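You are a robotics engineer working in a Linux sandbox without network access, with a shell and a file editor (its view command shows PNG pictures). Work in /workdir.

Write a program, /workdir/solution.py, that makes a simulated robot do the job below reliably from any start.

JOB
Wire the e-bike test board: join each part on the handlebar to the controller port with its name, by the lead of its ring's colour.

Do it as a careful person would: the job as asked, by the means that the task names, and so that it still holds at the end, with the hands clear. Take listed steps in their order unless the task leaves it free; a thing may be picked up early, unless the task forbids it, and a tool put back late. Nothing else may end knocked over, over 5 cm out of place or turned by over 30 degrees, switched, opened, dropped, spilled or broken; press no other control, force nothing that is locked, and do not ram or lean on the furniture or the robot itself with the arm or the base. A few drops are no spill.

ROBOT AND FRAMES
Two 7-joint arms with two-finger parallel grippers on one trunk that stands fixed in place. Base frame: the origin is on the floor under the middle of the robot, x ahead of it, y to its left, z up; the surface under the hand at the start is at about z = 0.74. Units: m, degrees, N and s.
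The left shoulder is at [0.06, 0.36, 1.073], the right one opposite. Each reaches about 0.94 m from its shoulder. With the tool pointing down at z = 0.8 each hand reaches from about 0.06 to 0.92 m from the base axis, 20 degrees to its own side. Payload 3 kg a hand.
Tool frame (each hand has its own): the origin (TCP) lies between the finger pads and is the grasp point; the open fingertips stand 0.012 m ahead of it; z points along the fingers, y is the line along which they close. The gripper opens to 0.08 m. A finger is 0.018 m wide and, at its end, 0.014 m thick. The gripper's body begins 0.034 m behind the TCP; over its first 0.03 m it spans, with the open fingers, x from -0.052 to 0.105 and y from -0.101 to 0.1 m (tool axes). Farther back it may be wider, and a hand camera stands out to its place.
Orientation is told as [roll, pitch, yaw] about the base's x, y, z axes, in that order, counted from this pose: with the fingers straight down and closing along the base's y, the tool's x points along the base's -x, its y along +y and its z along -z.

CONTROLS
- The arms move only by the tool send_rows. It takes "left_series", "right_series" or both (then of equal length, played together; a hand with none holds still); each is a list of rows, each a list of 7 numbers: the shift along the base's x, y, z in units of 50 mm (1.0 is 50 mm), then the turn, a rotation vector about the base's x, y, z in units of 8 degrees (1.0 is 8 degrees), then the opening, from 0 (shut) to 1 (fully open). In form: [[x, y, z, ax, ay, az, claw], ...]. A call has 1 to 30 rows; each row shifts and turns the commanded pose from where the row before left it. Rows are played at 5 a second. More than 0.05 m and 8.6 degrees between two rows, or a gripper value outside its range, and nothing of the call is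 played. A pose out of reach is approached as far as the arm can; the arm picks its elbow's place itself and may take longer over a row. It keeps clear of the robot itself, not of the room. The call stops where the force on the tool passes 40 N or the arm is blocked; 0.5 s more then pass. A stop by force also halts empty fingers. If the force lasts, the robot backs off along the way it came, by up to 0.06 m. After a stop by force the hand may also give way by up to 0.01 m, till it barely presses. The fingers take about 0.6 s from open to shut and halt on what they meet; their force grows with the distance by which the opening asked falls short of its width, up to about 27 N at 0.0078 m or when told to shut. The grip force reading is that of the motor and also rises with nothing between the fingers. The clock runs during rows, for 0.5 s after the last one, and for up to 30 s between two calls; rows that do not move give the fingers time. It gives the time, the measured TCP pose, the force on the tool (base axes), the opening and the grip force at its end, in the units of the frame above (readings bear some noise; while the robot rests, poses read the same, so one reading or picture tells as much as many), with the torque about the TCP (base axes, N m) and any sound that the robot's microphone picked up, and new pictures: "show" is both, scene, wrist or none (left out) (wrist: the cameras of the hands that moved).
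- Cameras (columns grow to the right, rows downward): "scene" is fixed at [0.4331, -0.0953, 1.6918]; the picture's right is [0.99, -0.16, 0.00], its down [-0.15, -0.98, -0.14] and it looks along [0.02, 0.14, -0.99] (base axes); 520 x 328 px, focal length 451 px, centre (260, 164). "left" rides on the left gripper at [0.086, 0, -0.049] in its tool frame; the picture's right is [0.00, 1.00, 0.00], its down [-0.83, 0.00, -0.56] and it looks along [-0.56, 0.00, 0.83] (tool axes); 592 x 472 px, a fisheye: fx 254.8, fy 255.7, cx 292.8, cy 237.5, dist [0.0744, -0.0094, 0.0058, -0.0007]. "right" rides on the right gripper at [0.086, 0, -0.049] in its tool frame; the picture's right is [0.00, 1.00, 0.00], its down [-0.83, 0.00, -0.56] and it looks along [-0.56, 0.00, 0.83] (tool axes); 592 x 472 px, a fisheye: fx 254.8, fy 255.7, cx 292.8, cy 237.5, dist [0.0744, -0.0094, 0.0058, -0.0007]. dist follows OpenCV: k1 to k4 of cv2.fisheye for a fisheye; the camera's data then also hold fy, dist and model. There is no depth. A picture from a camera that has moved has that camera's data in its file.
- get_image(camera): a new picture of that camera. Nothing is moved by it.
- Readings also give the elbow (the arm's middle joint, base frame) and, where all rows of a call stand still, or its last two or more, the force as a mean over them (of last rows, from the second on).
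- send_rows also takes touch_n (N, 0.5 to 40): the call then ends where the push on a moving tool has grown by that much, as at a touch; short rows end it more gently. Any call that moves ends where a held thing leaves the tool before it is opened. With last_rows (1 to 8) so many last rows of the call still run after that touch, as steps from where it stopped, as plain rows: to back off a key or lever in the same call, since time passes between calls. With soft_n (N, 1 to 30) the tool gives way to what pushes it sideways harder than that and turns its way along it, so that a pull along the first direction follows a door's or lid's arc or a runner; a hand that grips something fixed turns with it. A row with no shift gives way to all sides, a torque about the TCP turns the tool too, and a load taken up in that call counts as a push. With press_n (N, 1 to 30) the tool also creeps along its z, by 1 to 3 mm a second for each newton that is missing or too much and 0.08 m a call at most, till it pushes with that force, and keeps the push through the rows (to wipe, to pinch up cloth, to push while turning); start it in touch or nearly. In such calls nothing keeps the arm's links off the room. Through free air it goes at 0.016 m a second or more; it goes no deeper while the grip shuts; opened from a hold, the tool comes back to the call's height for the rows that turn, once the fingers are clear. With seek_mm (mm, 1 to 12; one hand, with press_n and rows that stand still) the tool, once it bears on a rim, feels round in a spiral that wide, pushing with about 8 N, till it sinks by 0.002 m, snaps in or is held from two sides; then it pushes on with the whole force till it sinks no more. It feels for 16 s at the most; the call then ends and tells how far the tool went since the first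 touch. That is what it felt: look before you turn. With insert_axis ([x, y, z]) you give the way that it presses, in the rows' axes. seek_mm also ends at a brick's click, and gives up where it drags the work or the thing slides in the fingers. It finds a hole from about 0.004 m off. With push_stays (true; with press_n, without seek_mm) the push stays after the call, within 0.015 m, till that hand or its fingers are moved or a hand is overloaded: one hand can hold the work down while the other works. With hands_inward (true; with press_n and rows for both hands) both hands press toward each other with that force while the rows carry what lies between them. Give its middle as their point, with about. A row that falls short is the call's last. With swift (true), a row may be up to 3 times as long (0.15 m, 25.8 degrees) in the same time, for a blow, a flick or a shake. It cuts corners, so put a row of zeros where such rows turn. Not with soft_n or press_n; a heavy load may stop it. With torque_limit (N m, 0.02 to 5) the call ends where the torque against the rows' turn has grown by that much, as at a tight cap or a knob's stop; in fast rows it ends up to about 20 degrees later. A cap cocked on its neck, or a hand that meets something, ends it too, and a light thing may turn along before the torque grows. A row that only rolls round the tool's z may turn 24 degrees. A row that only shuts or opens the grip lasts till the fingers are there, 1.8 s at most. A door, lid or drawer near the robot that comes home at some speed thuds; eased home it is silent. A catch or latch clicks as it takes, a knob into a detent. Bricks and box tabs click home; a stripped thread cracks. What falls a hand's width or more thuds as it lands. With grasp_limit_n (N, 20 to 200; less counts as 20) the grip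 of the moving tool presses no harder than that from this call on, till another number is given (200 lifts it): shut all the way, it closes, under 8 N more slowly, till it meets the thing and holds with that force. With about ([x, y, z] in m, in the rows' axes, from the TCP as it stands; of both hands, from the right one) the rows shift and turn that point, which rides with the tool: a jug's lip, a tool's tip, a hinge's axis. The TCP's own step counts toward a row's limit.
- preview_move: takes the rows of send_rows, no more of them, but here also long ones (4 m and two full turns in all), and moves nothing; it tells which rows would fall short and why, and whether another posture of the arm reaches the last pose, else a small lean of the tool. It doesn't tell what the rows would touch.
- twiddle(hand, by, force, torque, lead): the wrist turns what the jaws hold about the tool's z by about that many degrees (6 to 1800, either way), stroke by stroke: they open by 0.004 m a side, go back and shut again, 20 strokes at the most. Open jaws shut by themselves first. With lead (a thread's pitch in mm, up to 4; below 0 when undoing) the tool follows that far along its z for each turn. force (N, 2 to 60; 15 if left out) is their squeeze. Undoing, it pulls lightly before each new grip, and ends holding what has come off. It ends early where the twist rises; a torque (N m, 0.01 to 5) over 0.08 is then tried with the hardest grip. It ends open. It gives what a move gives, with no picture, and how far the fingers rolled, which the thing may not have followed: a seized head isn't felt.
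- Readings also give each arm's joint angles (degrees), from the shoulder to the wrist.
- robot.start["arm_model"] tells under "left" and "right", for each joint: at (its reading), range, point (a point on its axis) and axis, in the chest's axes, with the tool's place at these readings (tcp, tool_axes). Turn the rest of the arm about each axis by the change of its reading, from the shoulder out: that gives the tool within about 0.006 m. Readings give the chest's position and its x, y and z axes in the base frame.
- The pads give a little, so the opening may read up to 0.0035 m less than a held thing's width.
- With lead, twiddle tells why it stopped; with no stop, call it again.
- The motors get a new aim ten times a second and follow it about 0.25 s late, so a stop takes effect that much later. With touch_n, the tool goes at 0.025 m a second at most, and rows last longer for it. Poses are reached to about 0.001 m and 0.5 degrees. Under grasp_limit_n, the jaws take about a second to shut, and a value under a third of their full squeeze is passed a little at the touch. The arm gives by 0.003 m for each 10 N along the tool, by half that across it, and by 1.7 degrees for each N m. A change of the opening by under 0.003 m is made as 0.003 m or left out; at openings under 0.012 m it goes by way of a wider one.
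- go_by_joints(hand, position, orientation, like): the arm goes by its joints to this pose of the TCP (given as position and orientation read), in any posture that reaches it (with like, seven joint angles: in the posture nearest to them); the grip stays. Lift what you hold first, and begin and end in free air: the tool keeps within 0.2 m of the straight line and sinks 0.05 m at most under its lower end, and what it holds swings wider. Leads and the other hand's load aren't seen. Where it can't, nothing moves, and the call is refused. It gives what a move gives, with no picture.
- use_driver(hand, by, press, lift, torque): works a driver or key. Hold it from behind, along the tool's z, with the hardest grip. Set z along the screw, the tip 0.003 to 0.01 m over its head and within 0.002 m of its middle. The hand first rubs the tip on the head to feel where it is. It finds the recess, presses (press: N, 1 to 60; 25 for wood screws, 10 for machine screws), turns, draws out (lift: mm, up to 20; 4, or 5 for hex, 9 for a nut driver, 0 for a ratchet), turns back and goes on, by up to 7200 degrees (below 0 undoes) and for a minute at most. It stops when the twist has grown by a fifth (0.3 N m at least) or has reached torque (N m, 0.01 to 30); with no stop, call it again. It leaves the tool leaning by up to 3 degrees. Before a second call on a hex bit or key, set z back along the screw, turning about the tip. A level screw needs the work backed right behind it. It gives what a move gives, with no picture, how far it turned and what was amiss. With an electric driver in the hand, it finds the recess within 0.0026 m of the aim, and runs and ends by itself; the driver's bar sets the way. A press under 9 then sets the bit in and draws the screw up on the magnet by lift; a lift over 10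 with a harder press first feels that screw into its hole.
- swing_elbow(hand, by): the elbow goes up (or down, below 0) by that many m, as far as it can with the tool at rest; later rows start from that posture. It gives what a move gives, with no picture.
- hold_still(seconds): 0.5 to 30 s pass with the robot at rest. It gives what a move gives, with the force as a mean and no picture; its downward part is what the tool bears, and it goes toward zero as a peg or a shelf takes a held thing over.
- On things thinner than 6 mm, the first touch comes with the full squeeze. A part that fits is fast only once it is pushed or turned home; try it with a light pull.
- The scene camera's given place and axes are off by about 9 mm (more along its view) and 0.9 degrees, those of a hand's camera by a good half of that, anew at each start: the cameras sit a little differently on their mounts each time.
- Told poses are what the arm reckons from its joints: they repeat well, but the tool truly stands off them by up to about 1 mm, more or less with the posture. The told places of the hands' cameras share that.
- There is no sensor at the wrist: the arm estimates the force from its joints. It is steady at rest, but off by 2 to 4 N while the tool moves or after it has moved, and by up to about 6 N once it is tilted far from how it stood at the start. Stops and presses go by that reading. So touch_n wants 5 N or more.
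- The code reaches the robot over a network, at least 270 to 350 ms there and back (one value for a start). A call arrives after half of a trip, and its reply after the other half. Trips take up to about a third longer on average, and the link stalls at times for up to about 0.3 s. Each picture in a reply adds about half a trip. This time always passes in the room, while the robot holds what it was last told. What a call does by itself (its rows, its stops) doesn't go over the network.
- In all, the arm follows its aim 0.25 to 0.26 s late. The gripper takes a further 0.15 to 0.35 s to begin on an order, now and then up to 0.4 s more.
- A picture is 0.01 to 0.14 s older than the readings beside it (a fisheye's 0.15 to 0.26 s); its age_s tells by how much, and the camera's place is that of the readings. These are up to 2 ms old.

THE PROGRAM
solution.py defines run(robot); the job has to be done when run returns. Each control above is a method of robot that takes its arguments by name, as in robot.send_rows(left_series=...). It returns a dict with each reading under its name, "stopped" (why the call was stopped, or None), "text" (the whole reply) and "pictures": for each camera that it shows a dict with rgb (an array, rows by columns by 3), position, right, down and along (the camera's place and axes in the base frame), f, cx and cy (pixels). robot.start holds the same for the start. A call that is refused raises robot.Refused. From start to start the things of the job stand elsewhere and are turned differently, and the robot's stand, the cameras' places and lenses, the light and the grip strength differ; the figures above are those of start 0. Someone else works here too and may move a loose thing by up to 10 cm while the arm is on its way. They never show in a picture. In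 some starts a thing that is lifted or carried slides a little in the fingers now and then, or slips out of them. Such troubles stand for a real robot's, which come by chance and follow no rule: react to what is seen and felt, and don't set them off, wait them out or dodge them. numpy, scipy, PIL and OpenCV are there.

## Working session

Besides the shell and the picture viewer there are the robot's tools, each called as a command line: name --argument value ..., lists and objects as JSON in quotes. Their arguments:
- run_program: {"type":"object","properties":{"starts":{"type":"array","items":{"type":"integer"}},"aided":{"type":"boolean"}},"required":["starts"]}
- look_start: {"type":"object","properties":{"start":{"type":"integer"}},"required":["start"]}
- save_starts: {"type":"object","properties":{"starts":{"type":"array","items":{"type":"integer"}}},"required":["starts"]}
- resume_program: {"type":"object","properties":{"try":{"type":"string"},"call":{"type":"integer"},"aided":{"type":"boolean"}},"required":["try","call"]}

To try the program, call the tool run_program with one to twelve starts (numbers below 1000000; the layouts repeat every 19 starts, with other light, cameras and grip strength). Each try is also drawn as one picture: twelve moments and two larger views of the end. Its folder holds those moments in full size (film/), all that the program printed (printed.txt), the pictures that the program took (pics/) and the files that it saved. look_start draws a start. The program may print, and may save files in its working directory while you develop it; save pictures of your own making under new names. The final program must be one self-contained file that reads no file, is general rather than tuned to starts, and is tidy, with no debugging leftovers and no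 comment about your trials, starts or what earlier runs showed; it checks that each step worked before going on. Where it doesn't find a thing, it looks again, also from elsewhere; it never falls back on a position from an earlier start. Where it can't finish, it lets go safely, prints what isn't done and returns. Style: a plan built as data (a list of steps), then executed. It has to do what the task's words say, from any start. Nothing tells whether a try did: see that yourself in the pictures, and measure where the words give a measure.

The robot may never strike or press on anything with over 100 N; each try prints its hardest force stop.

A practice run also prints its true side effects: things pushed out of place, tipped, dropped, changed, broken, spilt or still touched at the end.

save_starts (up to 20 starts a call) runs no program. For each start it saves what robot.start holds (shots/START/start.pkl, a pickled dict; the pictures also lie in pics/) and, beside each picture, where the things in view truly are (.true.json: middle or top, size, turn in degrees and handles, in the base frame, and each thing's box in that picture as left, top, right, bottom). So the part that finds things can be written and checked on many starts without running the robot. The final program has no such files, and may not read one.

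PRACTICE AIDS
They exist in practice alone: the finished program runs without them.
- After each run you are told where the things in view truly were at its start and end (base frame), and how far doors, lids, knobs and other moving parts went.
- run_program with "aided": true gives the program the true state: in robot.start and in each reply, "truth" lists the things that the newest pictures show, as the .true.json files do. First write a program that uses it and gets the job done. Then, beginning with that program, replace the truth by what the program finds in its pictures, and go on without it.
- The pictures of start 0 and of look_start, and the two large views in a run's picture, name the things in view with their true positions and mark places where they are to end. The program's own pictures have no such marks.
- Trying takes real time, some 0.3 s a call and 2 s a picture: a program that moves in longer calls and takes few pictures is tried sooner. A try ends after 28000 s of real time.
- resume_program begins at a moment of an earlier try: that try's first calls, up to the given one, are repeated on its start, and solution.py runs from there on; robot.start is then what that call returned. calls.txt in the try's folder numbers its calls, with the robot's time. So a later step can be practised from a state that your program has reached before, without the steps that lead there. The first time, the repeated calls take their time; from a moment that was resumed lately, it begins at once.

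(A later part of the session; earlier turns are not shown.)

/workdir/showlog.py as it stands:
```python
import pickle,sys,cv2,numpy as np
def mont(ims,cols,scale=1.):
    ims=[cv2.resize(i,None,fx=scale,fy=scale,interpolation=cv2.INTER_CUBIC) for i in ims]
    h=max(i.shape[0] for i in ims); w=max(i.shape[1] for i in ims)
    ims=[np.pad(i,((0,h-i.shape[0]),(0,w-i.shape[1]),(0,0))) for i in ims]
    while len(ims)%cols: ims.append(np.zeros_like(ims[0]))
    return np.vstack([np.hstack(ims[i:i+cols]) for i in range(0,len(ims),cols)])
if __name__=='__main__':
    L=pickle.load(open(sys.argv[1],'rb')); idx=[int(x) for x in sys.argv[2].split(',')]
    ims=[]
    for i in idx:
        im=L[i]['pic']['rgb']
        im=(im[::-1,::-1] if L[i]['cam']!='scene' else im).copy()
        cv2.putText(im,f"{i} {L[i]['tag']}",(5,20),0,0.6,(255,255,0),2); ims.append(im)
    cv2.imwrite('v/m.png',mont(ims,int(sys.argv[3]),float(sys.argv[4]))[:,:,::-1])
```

```bash
cd /workdir && ls && wc -l src/* && cat build.py && cat src/p1_base.py
```

```text
ba0.py
build.py
cal0.pkl
cal7.pkl
coarse.pkl
dev.py
geo.py
lib0.py
lib1.py
mont.py
mont2.py
pics
runs
shots
showlog.py
solution.py
src
start0
t_cal.py
t_cal2.py
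t_cal3.py
t_coarse.py
t_col.py
t_grasp.py
t_hand.py
t_plugs.py
t_read.py
t_score.py
v
   25 src/dev_rec.py
  213 src/p1_base.py
   76 src/p2_board.py
   74 src/p3_read.py
  217 src/p4_leads.py
  142 src/p5_grasp.py
   30 src/x_survey.py
  777 total
import sys
parts=sys.argv[1:]
open('/workdir/solution.py','w').write(''.join(open(f'/workdir/src/{p}.py').read() for p in parts))
"""Wire the e-bike test board with the right arm.

All geometry is in the board frame: the origin lies on the table under the controller's middle port,
u runs to the right along the board, n into the board and z up. A tool pose is (u, n, z, heading, lean):
the heading (degrees from +u) is where a held plug points, and a lean tips the fingertips that way.
"""
import math
from dataclasses import dataclass, field

import cv2
import numpy as np
from scipy import ndimage, optimize, spatial
from scipy.spatial.transform import Rotation

U, N, Z = np.eye(3)

# The board.
TABLE_HEIGHT = 0.74
PORTS = np.array([[0.040 * i, 0.0, 0.040] for i in range(-2, 3)])
RINGS = np.array([[0.095 * i, 0.0523, 0.095] for i in range(-2, 3)])
MARKS = np.vstack([PORTS, RINGS])
FACING = 90.0

FULL_OPENING = 0.08


class Trouble(Exception):
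    """A step did not work."""


def unit(vector):
    return vector / np.linalg.norm(vector, axis=-1, keepdims=True)


def wrap(degrees):
    return (degrees + 180.0) % 360.0 - 180.0


def ramp(x, zero, one):
    return np.clip((x - zero) / (one - zero), 0.0, 1.0)


def direction(heading, pitch=0.0):
    h, p = math.radians(heading), math.radians(pitch)
    return np.array([math.cos(h) * math.cos(p), math.sin(h) * math.cos(p), math.sin(p)])


def tool_axes(heading, lean, roll=0.0):
    return Rotation.from_euler("xyz", [roll, -lean, heading], degrees=True).as_matrix() @ np.diag([-1.0, 1.0, -1.0])


class Frame:
    """An upright frame, given by its origin and yaw in the robot's base frame."""

    def __init__(self, origin=(0.0, 0.0, 0.0), yaw=0.0):
        self.origin, self.yaw = np.array(origin, float), float(yaw)
        self.axes = Rotation.from_euler("z", yaw, degrees=True).as_matrix()

    def to_base(self, points):
        return np.asarray(points) @ self.axes.T + self.origin

    def from_base(self, points):
        return (np.asarray(points) - self.origin) @ self.axes


# ---------------------------------------------------------------------------------------------- cameras

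class View:
    """A picture with its camera placed in a frame. `mount` corrects the camera's told place and axes."""

    def __init__(self, picture, frame, mount=np.zeros(6)):
        told = np.array([picture["right"], picture["down"], picture["along"]], float)
        self.rgb = picture["rgb"]
        self.position = frame.from_base(picture["position"] + mount[:3] @ told)
        self.axes = Rotation.from_rotvec(mount[3:]).as_matrix().T @ told @ frame.axes
        self.focal = (float(picture["f"]), float(picture.get("fy", picture["f"])))
        self.centre = (float(picture["cx"]), float(picture["cy"]))
        self.fisheye = [float(k) for k in picture["dist"]] if "dist" in picture else None

    def stretch(self, angle):
        k, square = self.fisheye, angle * angle
        return 1 + square * (k[0] + square * (k[1] + square * (k[2] + square * k[3])))

    def project(self, points):
        points = np.asarray(points)
        kind = np.float32 if points.dtype == np.float32 else float
        local = (points - self.position.astype(kind)) @ self.axes.T.astype(kind)
        x, y, depth = local[..., 0], local[..., 1], local[..., 2]
        if self.fisheye:
            radius = np.maximum(np.hypot(x, y), 1e-9)
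            angle = np.minimum(np.arctan2(radius, depth), 1.5)
            scale = angle * self.stretch(angle) / radius
        else:
            scale = 1 / depth
        return np.stack([self.centre[0] + self.focal[0] * scale * x, self.centre[1] + self.focal[1] * scale * y], -1)

    def sample(self, points, image=None, outside=0):
        """The picture (or an image of its size) at a 2-D array of 3-D points."""
        pixels = self.project(points).astype(np.float32)
        return cv2.remap(self.rgb if image is None else image, pixels, None, cv2.INTER_LINEAR,
                         borderValue=(outside,) * 4)


def plane(origin, across, along, xs, ys):
    """A grid of points; its columns run over xs and its rows over ys."""
    return origin + xs[None, :, None] * across + ys[:, None, None] * along


def span(half, step):
    count = round(half / step)
    return np.arange(-count, count + 1) * step


# -------------------------------------------------------------------------------------------------- arm

class Arm:
    """One arm, moved through poses of `frame`. It keeps track of the commanded pose."""
    ROW_TIME = 0.2
    ROWS_PER_CALL = 30

    def __init__(self, robot, side):
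        self.robot, self.side = robot, side
        self.frame = Frame()
        self.reply = robot.start
        self.opening = FULL_OPENING
        self.aim = np.zeros(6)
        self.aim = self.reading()
        model = robot.start["arm_model"][side]
        self.shoulder = np.array(robot.start["chest position"]) + model["point"][0]

    def reading(self):
        """The measured (x, y, z, yaw, lean, roll) in the base frame."""
        roll, pitch, yaw = self.reply[self.side + "_orientation"]
        return np.r_[self.reply[self.side + "_position"], self.aim[3] + wrap(yaw - self.aim[3]), -pitch, roll]

    @property
    def pose(self):
        now = self.reading()
        return np.r_[self.frame.from_base(now[:3]), now[3] - self.frame.yaw, now[4]]

    @property
    def axes(self):
        return self.frame.axes.T @ tool_axes(*self.reading()[3:])

    @property
    def width(self):
        return self.reply[self.side + "_gripper_width"]

    def wrist(self, pose):
        """From the shoulder to the middle of the wrist, in the base frame."""
        along = self.frame.axes @ tool_axes(*pose[3:])[:, 2]
        flange = self.frame.to_base(pose[:3]) - 0.207 * along - self.shoulder
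        return flange - 0.088 * unit(flange - (flange @ along) * along)

    def middle_heading(self, pose):
        """The heading at which the last joint is about in the middle of its range."""
        x, y, _ = self.wrist(pose)
        return math.degrees(math.atan2(y, x)) + 45.0 - self.frame.yaw

    def nearest_heading(self, pose):
        middle = self.middle_heading(pose)
        return middle + wrap(pose[3] - middle)

    def reaches(self, pose):
        return np.linalg.norm(self.wrist(pose)) < 0.7 and abs(pose[3] - self.middle_heading(pose)) < 150

    def within_reach(self, pose):
        """The pose, drawn toward the shoulder as far as needed."""
        pose = np.array(pose, float)
        while np.linalg.norm(self.wrist(pose)) > 0.7:
            pose[:2] -= 0.005 * unit((self.wrist(pose) @ self.frame.axes)[:2])
        return pose

    def send(self, rows, **options):
        """Play rows; tells whether the tool got to their end."""
        self.reply = self.robot.send_rows(**{self.side + "_series": rows}, **options)
        miss = np.abs(self.reading() - self.aim)
        arrived = not self.reply["stopped"] and miss[:3].max() < 0.004 and miss[3:].max() < 2.5
        if not arrived:
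            self.aim = self.reading()
        return arrived

    def rest(self, count):
        return [[0.0] * 6 + [self.opening / FULL_OPENING]] * count

    def grip(self, opening):
        self.opening = opening
        self.send(self.rest(3))

    def move(self, *poses, speed=0.2, turn=38.0, **options):
        """Go through the poses, easing in and out; tells whether it got to the last one."""
        knots = np.array([self.aim] + [np.r_[self.frame.to_base(p[:3]), p[3] + self.frame.yaw, p[4], 0.0]
                                       for p in poses])
        legs = np.diff(knots, axis=0)
        times = np.maximum(np.linalg.norm(legs[:, :3], axis=1) / speed, np.linalg.norm(legs[:, 3:], axis=1) / turn)
        times = np.r_[0.0, np.cumsum(times + 1e-6)]
        pace = np.r_[0.5, np.ones(max(0, math.ceil(times[-1] / self.ROW_TIME) - 1)), 0.5]
        clock = np.r_[0.0, np.cumsum(pace)] * times[-1] / pace.sum()
        path = np.stack([np.interp(clock, times, column) for column in knots.T], 1)
        rows = []
        for here, there in zip(path, path[1:]):
            spin = Rotation.from_matrix(tool_axes(*there[3:]) @ tool_axes(*here[3:]).T).as_rotvec(degrees=True)
            rows.append(np.r_[(there[:3] - here[:3]) / 0.05, spin / 8, self.opening / FULL_OPENING].tolist())
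        rows += self.rest(1)
        for first in range(0, len(rows), self.ROWS_PER_CALL):
            self.aim = path[min(first + self.ROWS_PER_CALL, len(path) - 1)]
            if not self.send(rows[first:first + self.ROWS_PER_CALL], **options):
                return False
        return True

    def picture(self, camera=None):
        camera = camera or self.side
        return self.robot.get_image(camera=camera)["pictures"][camera]
```

```bash
cd /workdir && cat src/p2_board.py src/p3_read.py
```

```text
# ------------------------------------------------------------------------------------------------ board

def locate_board(picture):
    """The board's rough frame from the scene camera: a pale controller with five dark parts behind it."""
    view, step = View(picture, Frame()), 0.005
    xs, ys = np.arange(0.1, 1.15, step), np.arange(-0.65, 0.65, step)
    typical = np.median(view.rgb.max(2))
    low, high = (view.sample(plane((TABLE_HEIGHT + z) * Z, U, N, xs, ys), outside=90).astype(np.float32) + 1
                 for z in (0.066, 0.121))
    pale = ramp(low[..., 2] / low.max(2), 0.7, 0.8) * ramp(low.max(2) / typical, 0.4, 1.4)
    dark = ramp(high.max(2) / typical, 0.8, 0.5)
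    x, y = np.meshgrid(span(0.26, step), span(0.26, step))

    def contrast(image, inside, outside):
        return cv2.filter2D(image, -1, (inside / inside.sum() - outside / outside.sum()).astype(np.float32))

    found = []
    for yaw in range(-135, 45, 3):
        cos, sin, _ = direction(yaw)
        u, n = x * cos + y * sin, y * cos - x * sin
        top = (abs(u) < 0.103) & (abs(n - 0.025) < 0.023)
        rim = (abs(u) < 0.16) & (abs(n + 0.006) < 0.054) & ((abs(u) > 0.112) | (n < -0.025))
        parts = (abs(u) < 0.22) & (abs((u + 0.0475) % 0.095 - 0.0475) < 0.027) & (abs(n - 0.073) < 0.019)
        beside = (abs(u) < 0.22) & (abs(abs(n - 0.06) - 0.09) < 0.02)
        _, score, _, (column, row) = cv2.minMaxLoc(contrast(pale, top, rim) + contrast(dark, parts, beside))
        found.append((score, xs[column], ys[row], yaw))
    score, x, y, yaw = max(found)
    return Frame((x, y, TABLE_HEIGHT), yaw) if score > 1.15 else None


def find_mark(view, index, reach):
    """The pixel of a port (a dark dot) or a ring (a coloured circle) within `reach` of its expected place."""
    is_ring, step = index >= len(PORTS), 0.0004
    size = 0.014 if is_ring else 0.006
    offsets = span(size + reach, step)
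    patch = view.sample(plane(MARKS[index], U, Z, offsets, offsets)).astype(np.float32)
    radius = np.hypot(*np.meshgrid(span(size, step), span(size, step)))
    if is_ring:
        image, model = np.ptp(patch, axis=2), ramp(abs(radius - 0.0095), 0.0035, 0.0005)
    else:
        image, model = patch.mean(2), ramp(radius, 0.0018, 0.0044)
    scores = cv2.matchTemplate(image, model.astype(np.float32), cv2.TM_CCOEFF_NORMED)
    _, best, _, (column, row) = cv2.minMaxLoc(scores)
    if best < 0.75 or not (0 < row < len(scores) - 1 and 0 < column < len(scores) - 1):
        return None
    shift = [(at - len(scores) // 2 + 0.5 * (a - c) / min(a - 2 * b + c, -1e-9)) * step
             for at, (a, b, c) in ((column, scores[row, column - 1:column + 2]), (row, scores[row - 1:row + 2, column]))]
    return view.project(MARKS[index] + shift[0] * U + shift[1] * Z)


def calibrate(pictures, frame, mount, marks, reach):
    """Fit the board's frame and the hand camera's mount to the marks seen. Also gives the number that agree."""
    sightings = []
    for picture in pictures:
        view = View(picture, frame, mount)
        seen = {index: find_mark(view, index, reach) for index in marks}
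        seen = {index: pixel for index, pixel in seen.items() if pixel is not None}
        if seen:
            sightings.append((picture, MARKS[list(seen)], np.array(list(seen.values()))))
    if not sightings:
        return frame, mount, 0

    def misses(x):
        board = Frame(x[:3], math.degrees(x[3]))
        return np.vstack([View(picture, board, x[4:]).project(points) - pixels for picture, points, pixels in sightings])

    def residuals(x):
        return np.r_[misses(x).ravel(), x[4:7] / 0.02, x[7:] / 0.03]

    x = np.r_[frame.origin, math.radians(frame.yaw), mount]
    for loss in ("soft_l1", "cauchy"):
        x = optimize.least_squares(residuals, x, loss=loss, f_scale=0.5, x_scale=0.01).x
    agreeing = int((np.linalg.norm(misses(x), axis=1) < 1.0).sum())
    return Frame(x[:3], math.degrees(x[3])), x[4:], agreeing


def inked_stretch(profile, gap):
    """The slice of a profile that holds its strongest run of ink; gaps shorter than `gap` are bridged."""
    inked = profile > 0.5 * (np.percentile(profile, 75) + profile.min())
    runs, count = ndimage.label(ndimage.binary_closing(np.pad(inked, gap), np.ones(gap))[gap:-gap])
    if not count:
        return slice(None)
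    return ndimage.find_objects(runs)[np.argmax(ndimage.sum(profile, runs, range(1, count + 1)))][0]


def word_image(view, centre, half_width, half_height, ink_sign):
    """The word on an upright face, cut to its ink and scaled to a fixed size, and its width over its height."""
    step = 0.00025
    grey = view.sample(plane(centre, U, -Z, span(half_width, step), span(half_height, step))).mean(2)
    ink = ndimage.white_tophat(ink_sign * grey, size=(round(1.4 * half_height / step), round(half_height / step)))
    ink = ink[inked_stretch(ink.std(1), 2)]
    ink = ink[:, inked_stretch(np.sqrt((ink ** 2).mean(0)), 12)]
    word = cv2.resize(ink.astype(np.float32), (96, 16), interpolation=cv2.INTER_AREA)
    return cv2.GaussianBlur(word, (0, 0), 1.5), ink.shape[1] / ink.shape[0]


def match_names(views):
    """For each part the index of the port that bears the same word, and how clearly this beats any swap."""
    parts = [[word_image(view, ring + 0.0185 * Z, 0.0275, 0.007, 1) for view in views] for ring in RINGS]
    ports = [[word_image(view, port + 0.018 * Z, 0.0195, 0.0055, -1) for view in views] for port in PORTS]

    def likeness(part, port):
        shape = cv2.matchTemplate(part[0][1:-1, 2:-2], port[0], cv2.TM_CCOEFF_NORMED).max()
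        return shape - 0.5 * abs(math.log(part[1] / port[1]))

    table = np.array([[max(likeness(a, b) for a in part for b in port) for port in ports] for part in parts])
    order = optimize.linear_sum_assignment(-table)[1]
    chosen = table[:, order]
    gain = chosen.diagonal()[:, None] + chosen.diagonal() - chosen - chosen.T
    return order, gain[~np.eye(len(order), dtype=bool)].min()


class Palette:
    """Tells the leads' colours, which are those of the rings, from wood, grey and black."""
    HUES = {"red": 0, "orange": 25, "yellow": 50, "green": 130, "blue": 220, "purple": 290}

    def __init__(self, views):
        def median(points):
            return np.median(np.vstack([view.sample(points).reshape(-1, 3) for view in views]), 0)

        self.white = median(plane(0.026 * Z, U, Z, span(0.09, 0.002), span(0.006, 0.002)))
        self.wood = median(plane(-0.06 * N, U, N, span(0.12, 0.003), span(0.04, 0.003)))
        circle = 0.0095 * np.array([[math.cos(a), 0.0, math.sin(a)] for a in np.arange(0, 6.28, 0.2)])
        rings = np.array([median((ring + circle)[None]) for ring in RINGS])
        self.tints = self.tint(rings)
        hues = cv2.cvtColor((rings / self.white).astype(np.float32)[None], cv2.COLOR_RGB2HSV)[0, :, 0]
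        self.names = [min(self.HUES, key=lambda name: abs(wrap(self.HUES[name] - hue))) for hue in hues]

    def tint(self, rgb):
        """Chromaticity, with that of the wood at zero; very dark pixels tend there too."""
        balanced = (rgb + 0.02 * self.wood) / self.white
        wood = self.wood / self.white
        return (balanced / balanced.sum(-1, keepdims=True) - wood / wood.sum()).astype(np.float32)

    def classify(self, rgb):
        """For each lead an image of how much of each pixel it covers, and one of how black the pixel is."""
        smooth = cv2.GaussianBlur(rgb.astype(np.float32), (0, 0), 0.6)
        tint, grey = self.tint(smooth), self.tint(self.white)
        bases = np.clip(self.tints @ grey / (grey @ grey), 0, 1)[:, None] * grey
        nearness = tint @ unit(self.tints).T
        closest = nearness.argmax(2)
        brightness = smooth.max(2) / self.wood.max()
        lit, gloss = ramp(smooth.max(2), 14, 30), np.clip(brightness / 1.1, 1.0, 1.5)
        covers = []
        for lead, (pure, base) in enumerate(zip(self.tints, bases)):
            share = (tint - base) @ (pure - base) / ((pure - base) @ (pure - base))
            covers.append((ramp(share * gloss, 0.2, 0.7) * (closest == lead) * lit).astype(np.float32))
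        return covers, ramp(brightness, 0.75, 0.35).astype(np.float32)
```

```bash
cd /workdir && cat src/p4_leads.py src/p5_grasp.py
```

```text
# ------------------------------------------------------------------------------------------------ leads

BODY_HALF, BODY_RADIUS, BOOT_LENGTH, PIN_LENGTH = 0.014, 0.0065, 0.010, 0.010


def box_corners(low, high):
    return np.array([[x, y, z] for x in (low[0], high[0]) for y in (low[1], high[1]) for z in (low[2], high[2])])


def finger_boxes(width):
    """The pads and the fingers behind them, as (low, high) corners in the tool frame."""
    inner = width / 2
    right = [((-0.009, inner, -0.012), (0.009, inner + 0.014, 0.012)),
             ((-0.010, inner + 0.004, -0.022), (0.010, inner + 0.021, -0.012)),
             ((-0.011, inner + 0.008, -0.036), (0.011, inner + 0.027, -0.022))]
    return right + [((low[0], -high[1], low[2]), (high[0], -low[1], high[2])) for low, high in right]


class Look(View):
    """A hand camera's view with its pixels sorted: the leads' colours, black, and what the hand itself hides."""

    def __init__(self, picture, frame, mount, palette, tcp, axes, width):
        super().__init__(picture, frame, mount)
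        self.covers, self.black = palette.classify(self.rgb)
        self.coloured = np.sum(self.covers, 0)
        hidden = (ndimage.maximum_filter(self.rgb.max(2), 9) < 14).astype(np.uint8)
        palm = [((-0.03, y, -0.07), (0.03, y + 0.02, -0.033)) for y in np.arange(-0.11, 0.1, 0.02)]
        for box in finger_boxes(width) + palm:
            outline = cv2.convexHull(self.project(tcp + box_corners(*box) @ axes.T).round().astype(np.int32))
            cv2.fillConvexPoly(hidden, outline, 1)
        self.hidden = hidden.astype(bool)


@dataclass
class Plug:
    lead: int
    centre: np.ndarray
    heading: float
    pitch: float = 0.0
    score: float = 0.0

    @property
    def axis(self):
        return direction(self.heading, self.pitch)

    def section(self, *rings):
        """Points on circles round the axis, each given as (distance ahead of the centre, radius)."""
        side = direction(self.heading + 90)
        angles = np.arange(12)[:, None] * (math.pi / 6)
        circle = np.cos(angles) * side + np.sin(angles) * np.cross(self.axis, side)
        return np.vstack([self.centre + ahead * self.axis + radius * circle for ahead, radius in rings])

    def body(self):
        return self.section((-BODY_HALF, BODY_RADIUS + 0.0003), (BODY_HALF, BODY_RADIUS + 0.0003))

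    def boot(self):
        return self.section((-BODY_HALF, 0.005), (-BODY_HALF - BOOT_LENGTH, 0.003))

    def surface(self, cable=0.0):
        """Points all over the pin, the body, the boot and a length of cable."""
        profile = [(-0.024 - cable, 0.0025), (-0.024, 0.003), (-0.0141, 0.005), (-0.014, BODY_RADIUS),
                   (0.014, BODY_RADIUS), (0.0141, 0.0027), (0.024, 0.0027)]
        places = np.arange(profile[0][0], 0.0241, 0.002)
        return self.section(*zip(places, np.interp(places, *zip(*profile))))

    def cable(self):
        return self.section((-BODY_HALF - BOOT_LENGTH, 0.0026), (-BODY_HALF - BOOT_LENGTH - 0.016, 0.0055))


def outline_distance(corners, pixels):
    """How far pixels lie outside (above zero) the convex outline of some corners."""
    hull = cv2.convexHull(corners.astype(np.float32), returnPoints=False)[:, 0]
    edges = corners[np.roll(hull, -1)] - corners[hull]
    normals = np.c_[edges[:, 1], -edges[:, 0]] / np.maximum(np.linalg.norm(edges, axis=1), 1e-9)[:, None]
    return (normals @ pixels.T - (normals * corners[hull]).sum(1)[:, None]).max(0)


class Patch:
    """The pixels of one look round a plug, for comparing them with its silhouette."""

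    def __init__(self, look, plug, margin):
        self.look = look
        self.scale = look.focal[0] / np.linalg.norm(plug.centre - look.position)
        reach = BODY_HALF + BOOT_LENGTH
        corners = look.project(plug.section((-reach, BODY_RADIUS), (reach, BODY_RADIUS)))
        low = np.maximum(corners.min(0) - margin * self.scale, 0).astype(int)
        high = np.minimum(corners.max(0) + margin * self.scale, look.black.shape[::-1]).astype(int)
        stride = max(1, round(self.scale * 0.0006))
        pixels = np.mgrid[low[0]:max(low[0], high[0]):stride, low[1]:max(low[1], high[1]):stride].reshape(2, -1).T
        pixels = pixels[outline_distance(corners, pixels) < margin * self.scale]
        at = (pixels[:, 1], pixels[:, 0])
        self.pixels, self.cover, self.black = pixels.astype(float), look.covers[plug.lead][at], look.black[at]
        self.weight = (1 - look.coloured[at] + self.cover) * np.maximum(~look.hidden[at], self.cover)
        self.softness = 0.45 + 0.00015 * self.scale
        self.unit = stride / (self.scale * 0.001)

    def silhouettes(self, plug):
        """How much of each pixel the body, the boot and the first bit of cable cover."""
        body, boot, cable = (0.5 - 0.5 * np.tanh(outline_distance(self.look.project(part), self.pixels) / (2 * self.softness))
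                             for part in (plug.body(), plug.boot(), plug.cable()))
        if plug.axis @ (plug.centre - BODY_HALF * plug.axis - self.look.position) > 0:
            return body * (1 - boot) * (1 - cable), boot * (1 - cable), cable
        return body, boot * (1 - body), cable * (1 - boot) * (1 - body)

    def residuals(self, plug):
        body, boot, cable = self.silhouettes(plug)
        colour = body + cable * self.cover - self.cover
        return (np.stack([colour, 0.8 * boot * (1 - self.black)]) * self.weight * math.sqrt(self.unit)).ravel()

    def evidence(self, plug):
        """Sums of (agreement, area) for the body being coloured, its surroundings not, and the boot being black."""
        body, boot, cable = self.silhouettes(plug)
        near = abs(outline_distance(self.look.project(plug.body()), self.pixels) / self.scale - 0.004) < 0.0018
        areas = np.stack([body > 0.7, near & (boot + cable < 0.15), boot > 0.6]) * self.weight * self.unit ** 2
        return np.c_[(areas * [self.cover, 1 - self.cover, self.black]).sum(1), areas.sum(1)]


def fit_plug(looks, start, spread=(0.01, 0.01, 0.01, 30.0, 15.0), margin=0.006):
    """Refine a plug's pose on its silhouettes.

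    `spread` tells how far the pose may plausibly be from `start`: along the plug, sideways, up, in heading and pitch.
    """
    patches = [patch for patch in (Patch(look, start, margin) for look in looks) if len(patch.pixels) > 30]
    if not patches:
        return Plug(start.lead, start.centre, start.heading, start.pitch)
    side = direction(start.heading + 90)
    basis = np.array([start.axis, side, np.cross(start.axis, side)])
    steps = np.array([0.001, 0.001, 0.001, 3.0, 3.0])

    def posed(x):
        x = x * steps
        return Plug(start.lead, start.centre + x[:3] @ basis, start.heading + x[3], start.pitch + x[4])

    def residuals(x):
        return np.concatenate([patch.residuals(posed(x)) for patch in patches] + [1.5 * x * steps / spread])

    x, now, damping = np.zeros(5), residuals(np.zeros(5)), 1.0
    for _ in range(14):
        slope = np.stack([(residuals(x + 0.15 * nudge) - now) / 0.15 for nudge in np.eye(5)], 1)
        change = -np.linalg.solve(slope.T @ slope + damping * np.eye(5), slope.T @ now)
        tries = [(residuals(x + stride * change), stride) for stride in (1.0, 2.5)]
        after, stride = min(tries, key=lambda t: t[0] @ t[0])
        if after @ after < now @ now:
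            x, now = x + stride * change, after
        else:
            damping *= 8
        if np.abs(change).max() < 0.03:
            break
    plug = posed(x)
    plug.score = plug_score(patches, plug)
    return plug


def plug_score(patches, plug):
    """Near 1 where the pictures show a plug in this pose; a bare cable stays under about 0.5."""
    agreement, area = sum(patch.evidence(plug) for patch in patches).T
    body, around, boot = agreement / (area + 5.0)
    plug.parts=(body,around,boot)
    return body + around - 1 - 0.5 * (1 - boot)


def carve(looks, lead_count):
    """For each lead the points that all looks agree to be of its colour, and how thick it appears there."""
    step = 0.003
    voxels = np.mgrid[-0.33:0.5:step, -0.29:0.048:step, 0.002:0.125:step].reshape(3, -1).T.astype(np.float32)
    possible = np.full(len(voxels), 2 ** lead_count - 1, np.uint8)
    sightings = []
    for look in looks:
        masks = [(cover > 0.5).astype(np.uint8) for cover in look.covers]
        seen = sum(cv2.dilate(mask, np.ones((3, 3))) << lead for lead, mask in enumerate(masks))
        allowed = np.where(look.hidden | (look.coloured > 0.5), 255, seen).astype(np.uint8)
        pixels = look.project(voxels).round().astype(np.int32) + 1
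        at = (pixels[:, 1].clip(0, seen.shape[0] + 1), pixels[:, 0].clip(0, seen.shape[1] + 1))
        possible &= np.pad(allowed, 1, constant_values=255)[at]
        keep = possible > 0
        voxels, possible = voxels[keep], possible[keep]
        sightings.append((look, masks, np.pad(seen, 1)))
    clouds = []
    for lead in range(lead_count):
        points = voxels[possible >> lead & 1 > 0]
        votes, radii = np.zeros(len(points)), np.zeros(len(points))
        for look, masks, seen in sightings:
            pixels = look.project(points).round().astype(np.int32) + 1
            at = (pixels[:, 1].clip(0, seen.shape[0] - 1), pixels[:, 0].clip(0, seen.shape[1] - 1))
            votes += seen[at] >> lead & 1
            depth = np.pad(cv2.distanceTransform(masks[lead], cv2.DIST_L2, 5), 1)[at]
            radii += depth * np.linalg.norm(points - look.position, axis=1) / look.focal[0]
        sure = votes >= np.where((points[:, 2] > 0.016) & (radii < 0.0045 * votes), len(looks), len(looks) - 1)
        sure &= (points[:, 1] < 0.02) | (points[:, 2] < RINGS[0, 2] - 0.014)
        clouds.append((points[sure].astype(float), radii[sure] / votes[sure]))
    return clouds


def find_plugs(looks, lead, points, radii, wanted):
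    """Up to `wanted` plugs of a lead, found by fitting the thickest places of its cloud."""
    plugs, open_ = [], radii > 0.0038
    for _ in range(wanted + 3):
        if len(plugs) == wanted or not open_.any():
            break
        peak = points[np.argmax(radii * open_)]
        lump = open_ & (np.linalg.norm(points - peak, axis=1) < 0.026)
        open_ &= ~lump
        weights = (radii[lump] - 0.0035) ** 2
        centre = np.average(points[lump], 0, weights)
        patches = [Patch(look, Plug(lead, centre, 0.0), 0.02) for look in looks]
        patches = [patch for patch in patches if len(patch.pixels)]
        guesses = [Plug(lead, centre, heading, pitch) for heading in range(-180, 180, 20)
                   for pitch in ((0,) if centre[2] < 0.022 else (0, -45))]
        guess = max(guesses, key=lambda plug: plug_score(patches, plug))
        fits = [fit_plug(looks, plug) for plug in (guess, Plug(lead, centre, guess.heading + 180, -guess.pitch))]
        plug = fit_plug(looks, max(fits, key=lambda plug: plug.score))
        if plug.score > 0.5 and all(np.linalg.norm(plug.centre - other.centre) > 0.012 for other in plugs):
            plug.heading = wrap(plug.heading)
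            plugs.append(plug)
    return plugs


# ----------------------------------------------------------------------------------------------- grasps

TABLE_FRONT, TABLE_LEFT = -0.215, -0.245
FIXTURES = ([((-0.243, -0.006, -0.01), (0.243, 0.11, 0.012)),       # base plate
             ((-0.105, 0.0, 0.0), (0.105, 0.05, 0.066)),            # controller
             ((-0.24, 0.062, 0.08), (0.24, 0.09, 0.11)),            # handlebar
             ((-0.22, 0.068, 0.11), (0.27, 0.11, 0.172))]           # what stands on the parts
            + [((u - 0.01, 0.06, 0.0), (u + 0.01, 0.09, 0.115)) for u in (-0.135, 0.135)]
            + [((u - 0.029, 0.052, 0.075), (u + 0.029, 0.1, 0.162)) for u in RINGS[:, 0]])
HAND_BOXES = [((-0.024, -0.104, -0.06), (0.024, 0.1, -0.034)),      # palm
              ((-0.03, -0.104, -0.1), (0.03, 0.1, -0.06)),
              ((-0.052, -0.018, -0.084), (-0.03, 0.018, -0.046)),   # boss in front
              ((0.03, -0.02, -0.085), (0.112, 0.02, -0.064)),       # camera
              ((0.08, -0.02, -0.064), (0.102, 0.02, -0.051)),
              ((-0.055, -0.055, -0.2), (0.055, 0.055, -0.1))]       # wrist


def box_surface(boxes, step=0.009):
    """Points spread over the faces of boxes."""
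    points = []
    for low, high in boxes:
        ticks = [np.linspace(a, b, math.ceil((b - a) / step) + 1) for a, b in zip(low, high)]
        grid = np.stack(np.meshgrid(*ticks), -1).reshape(-1, 3)
        points.append(grid[((grid == low) | (grid == high)).any(1)])
    return np.vstack(points)


def box_distance(points, boxes):
    """Each point's distance to the nearest box; below zero inside one."""
    nearest = np.full(len(points), np.inf)
    for low, high in boxes:
        beyond = np.maximum(low - points, points - high)
        nearest = np.minimum(nearest, np.linalg.norm(beyond.clip(0), axis=1) + beyond.max(1).clip(None, 0))
    return nearest


HAND_POINTS = box_surface(HAND_BOXES[:-1]), box_surface(HAND_BOXES[-1:], 0.03)


def hand_fits(pose, opening, fixtures):
    """Whether the hand keeps off the table and the fixtures in this pose and while it comes down to it."""
    axes = tool_axes(*pose[3:])
    body = pose[:3] + np.vstack(HAND_POINTS) @ axes.T
    fingers = pose[:3] + box_surface(finger_boxes(opening)) @ axes.T
    over_table = (body[:, 1] > TABLE_FRONT - 0.01) & (body[:, 0] > TABLE_LEFT - 0.01)
    if (body[over_table, 2] < 0.012).any():
        return False
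    columns = [((*low[:2], -1.0), high) for low, high in fixtures]
    body = body[(body[:, 1] > -0.05) & (body[:, 2] < 0.18)]
    return (box_distance(body, columns) > 0.003).all() and (box_distance(fingers, columns) > 0.0005).all()


@dataclass
class Grasp:
    plug: Plug
    pose: np.ndarray
    opening: float
    cost: float = 0.0


@dataclass
class Scene:
    """What a survey showed: for each lead its cloud of points and its loose plugs."""
    clouds: list
    plugs: list
    fixtures: list = field(default_factory=lambda: list(FIXTURES))

    def without(self, leads):
        return Scene([cloud[:0] if lead in leads else cloud for lead, cloud in enumerate(self.clouds)],
                     [[] if lead in leads else plugs for lead, plugs in enumerate(self.plugs)], self.fixtures)

    def clutter(self, plug):
        """Points of the other plugs and of the other cables round a plug."""
        solids = [other.surface() for plugs in self.plugs for other in plugs if other is not plug]
        cables = [cloud for lead, cloud in enumerate(self.clouds) if lead != plug.lead]
        return [points[np.linalg.norm(points - plug.centre, axis=1) < 0.16]
                for points in (np.vstack(solids + [np.zeros((0, 3))]), np.vstack(cables))]


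def crowding(pose, opening, solids, cables):
    """The cost of what lies where the hand comes down: about 1 for a cable under a finger, 10 for a plug."""
    flat = tool_axes(pose[3], 0.0)
    sin = math.sin(math.radians(pose[4]))

    def under(points, centre, half_length, half_width, floor):
        local = (points - pose[:3]) @ flat
        return ((abs(local[:, 0] - centre) < half_length) & (abs(local[:, 1]) < half_width)
                & (points[:, 2] > pose[2] + floor)).sum()

    footprint = (-0.012 * sin, 0.0095, opening / 2 + 0.014, -0.02)
    cost = 10.0 * min(1.0, under(solids, *footprint) / 3) + 0.03 * under(cables, *footprint)
    cost += 0.002 * under(cables, 0.04 * sin, 0.03, 0.1, 0.025)
    return cost + 0.002 * under(cables, 0.09, 0.04, 0.02, 0.05 - 0.1 * sin)


def grasp_pose(plug, heading, lean, ahead, aside):
    """The tool pose whose fingertips end just above the underside of the plug."""
    tips = 0.012 * math.cos(math.radians(lean)) + 0.009 * abs(math.sin(math.radians(lean)))
    centre = plug.centre + ahead * plug.axis + aside * direction(plug.heading + 90)
    underside = max(centre[2] - BODY_RADIUS, 0.0) if centre[2] > -0.01 else centre[2] - BODY_RADIUS
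    return np.r_[centre[:2], underside + tips + 0.0008, heading, lean]


def best_grasp(grasps, scene, arm):
    """The cheapest of some grasps that the arm reaches and the hand has room for."""
    for grasp in sorted(grasps, key=lambda g: g.cost):
        grasp.pose[3] = arm.nearest_heading(grasp.pose)
        if arm.reaches(grasp.pose) and hand_fits(grasp.pose, grasp.opening, scene.fixtures):
            return grasp
    return None


def square_grasp(plug, tilt, scene, arm):
    """A grasp across the plug's body that leaves its pin free, with the hand leaning by `tilt` against it."""
    clutter, grasps = scene.clutter(plug), []
    for ahead in (-0.004, -0.007, -0.010, -0.002):
        for opening, aside in ((0.022, 0.0), (0.018, 0.0), (0.02, 0.0015), (0.02, -0.0015)):
            pose = grasp_pose(plug, plug.heading, tilt + (plug.pitch if abs(plug.pitch) > 6 else 0), ahead, aside)
            cost = crowding(pose, opening, *clutter) + 60 * abs(ahead + 0.004) + 50 * (0.022 - opening + abs(aside))
            grasps.append(Grasp(plug, pose, opening, cost))
    return best_grasp(grasps, scene, arm)


def any_grasp(plug, scene, arm):
    """A grasp from any side, good enough for moving the plug to a better place."""
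    clutter, grasps, surface = scene.clutter(plug), [], plug.surface(cable=0.02)
    for skew in (0, 20, -20, 35, -35, 48, -48, 60, -60):
        for flip in (0, 180):
            for lean in (-20, 0, 15, 28):
                for ahead, aside in ((0, 0), (0.005, 0), (-0.005, 0), (0, 0.003), (0, -0.003)):
                    pose = grasp_pose(plug, plug.heading + skew + flip, lean, ahead, aside)
                    shift = 0.008 * math.sin(math.radians(lean))
                    pose[:3] -= shift * direction(pose[3])
                    local = (surface - pose[:3]) @ tool_axes(pose[3], 0.0)
                    opening = 2 * abs(local[abs(local[:, 0] + shift) < 0.0115, 1]).max() + 0.004
                    cost = (crowding(pose, opening, *clutter) + (skew / 45) ** 2 + abs(lean - 10) / 60 + flip / 900
                            + 60 * abs(ahead) + 100 * abs(aside))
                    if opening < FULL_OPENING:
                        grasps.append(Grasp(plug, pose, opening, cost))
    return best_grasp(grasps, scene, arm)
```

```bash
cd /workdir && cat src/dev_rec.py src/x_survey.py dev.py
```

```text
import pickle as _pickle, traceback as _tb, time as _time
class _Rec:
    def __init__(s, robot):
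        s._r = robot; s.start = robot.start; s.Refused = robot.Refused; s.calls = []
    def __getattr__(s, name):
        f = getattr(s._r, name)
        def call(**kw):
            import inspect
            where = [fr.function for fr in inspect.stack(0)[1:7]]
            r = f(**kw)
            s.calls.append((name, kw, dict(r), where))
            return r
        return call
_real_run = run
def run(robot):
    rec = _Rec(robot); t0 = _time.time()
    try:
        _real_run(rec)
    except Exception:
        print(_tb.format_exc())
    finally:
        print('real s', round(_time.time() - t0), 'cpu', round(_time.process_time()), 'sim', max([c[2].get('t', 0) for c in rec.calls] + [0]))
        _pickle.dump((dict(robot.start), rec.calls), open('rec.pkl', 'wb'))


def run(robot):
    left, arm = Arm(robot, 'left'), Arm(robot, 'right')
    left.move((0.25, 0.6, 1.1, 0, 0))
    frame = locate_board(arm.picture('scene'))
    print('coarse', frame.origin, frame.yaw)
    arm.frame = frame; mount = np.zeros(6)
    arm.move((0, -0.09, 0.20, 90, 30))
    pics = [arm.picture()]
    frame, mount, k = calibrate(pics, frame, mount, range(5, 10), 0.035); print(k, frame.origin, frame.yaw)
    frame, mount, k = calibrate(pics, frame, mount, range(10), 0.008); print(k, frame.origin, frame.yaw)
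    arm.frame = frame
    for p in [(-0.10, -0.04, 0.14, 70, 30), (0, -0.03, 0.125, 90, 32), (0.10, -0.04, 0.14, 110, 30), (0.27, -0.05, 0.21, 90, -18), (0.10, -0.15, 0.19, 90, 0), (-0.08, -0.05, 0.22, 90, -18)]:
        arm.move(p); pics.append(arm.picture())
    frame, mount, k = calibrate(pics, frame, mount, range(10), 0.008); print(k, frame.origin, frame.yaw, mount)
    frame, mount, k = calibrate(pics, frame, mount, range(10), 0.003); print(k, frame.origin, frame.yaw, mount)
    arm.frame = frame
    r = robot.preview_move(right_series=[[12, -8, 0, 0, 0, 0, 1]]); print({k: v for k, v in r.items()})
    r = robot.preview_move(right_series=[[1, -1, 0, 0, 0, 0, 1]]); print({k: v for k, v in r.items()})
    truth = [c for c in robot.calls if 'truth' in c[2] and c[0] == 'get_image'][-2][2]['truth']
    t = max([t for t in truth if t['name'] == 'green plug'], key=lambda t: frame.from_base(t['centre'])[0])
    c = frame.from_base(t['centre']); h = wrap(t['yaw'] + 90 - frame.yaw); c = c - 0.004 * direction(h)
    arm.opening = 0.02
    arm.move((c[0], c[1], 0.2, h, 20), (c[0], c[1], 0.055, h, 20)); arm.picture()
    arm.move((c[0], c[1], 0.0152, h, 20), speed=0.025, touch_n=7); arm.picture()
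    arm.grip(0); print(arm.width); arm.picture()
    arm.move((c[0], c[1], 0.06, h, 20)); arm.picture()
    arm.move((0.08, -0.1, 0.12, 90, 20), (0.08, -0.04, 0.0475, 90, 20)); arm.picture()
    arm.move((0.08, -0.06, 0.12, 90, 20), (0.0, 0.012, 0.1025, 90, 20)); arm.picture()
import pickle,sys,time,glob
from showlog import mont
def src(*parts):
    return ''.join(open(f'/workdir/src/{p}.py').read() for p in parts)
def load(run): return pickle.load(open(f'/workdir/runs/{run}/rec.pkl','rb'))
def pics_of(calls,cam='right'):
    out=[]; last=None
    for name,kw,r,where in calls:
        if name=='get_image':
            if kw['camera']==cam: out.append(dict(r['pictures'][cam],truth=r.get('truth'),read=last,where=where))
        elif 't' in r: last=r
    return out
def look_of(G,p,f,m,pal):
    r=p['read']; o=r['right_orientation']
    return G['Look'](p,f,m,pal,f.from_base(r['right_position']),f.axes.T@G['tool_axes'](o[2],-o[1],o[0]),r['right_gripper_width'])
def true_plugs(truth,f,name):
    return [(f.from_base(t['centre']),t['yaw']+90-f.yaw,t['tilt']-90) for t in truth if t['name']==name+' plug']
```

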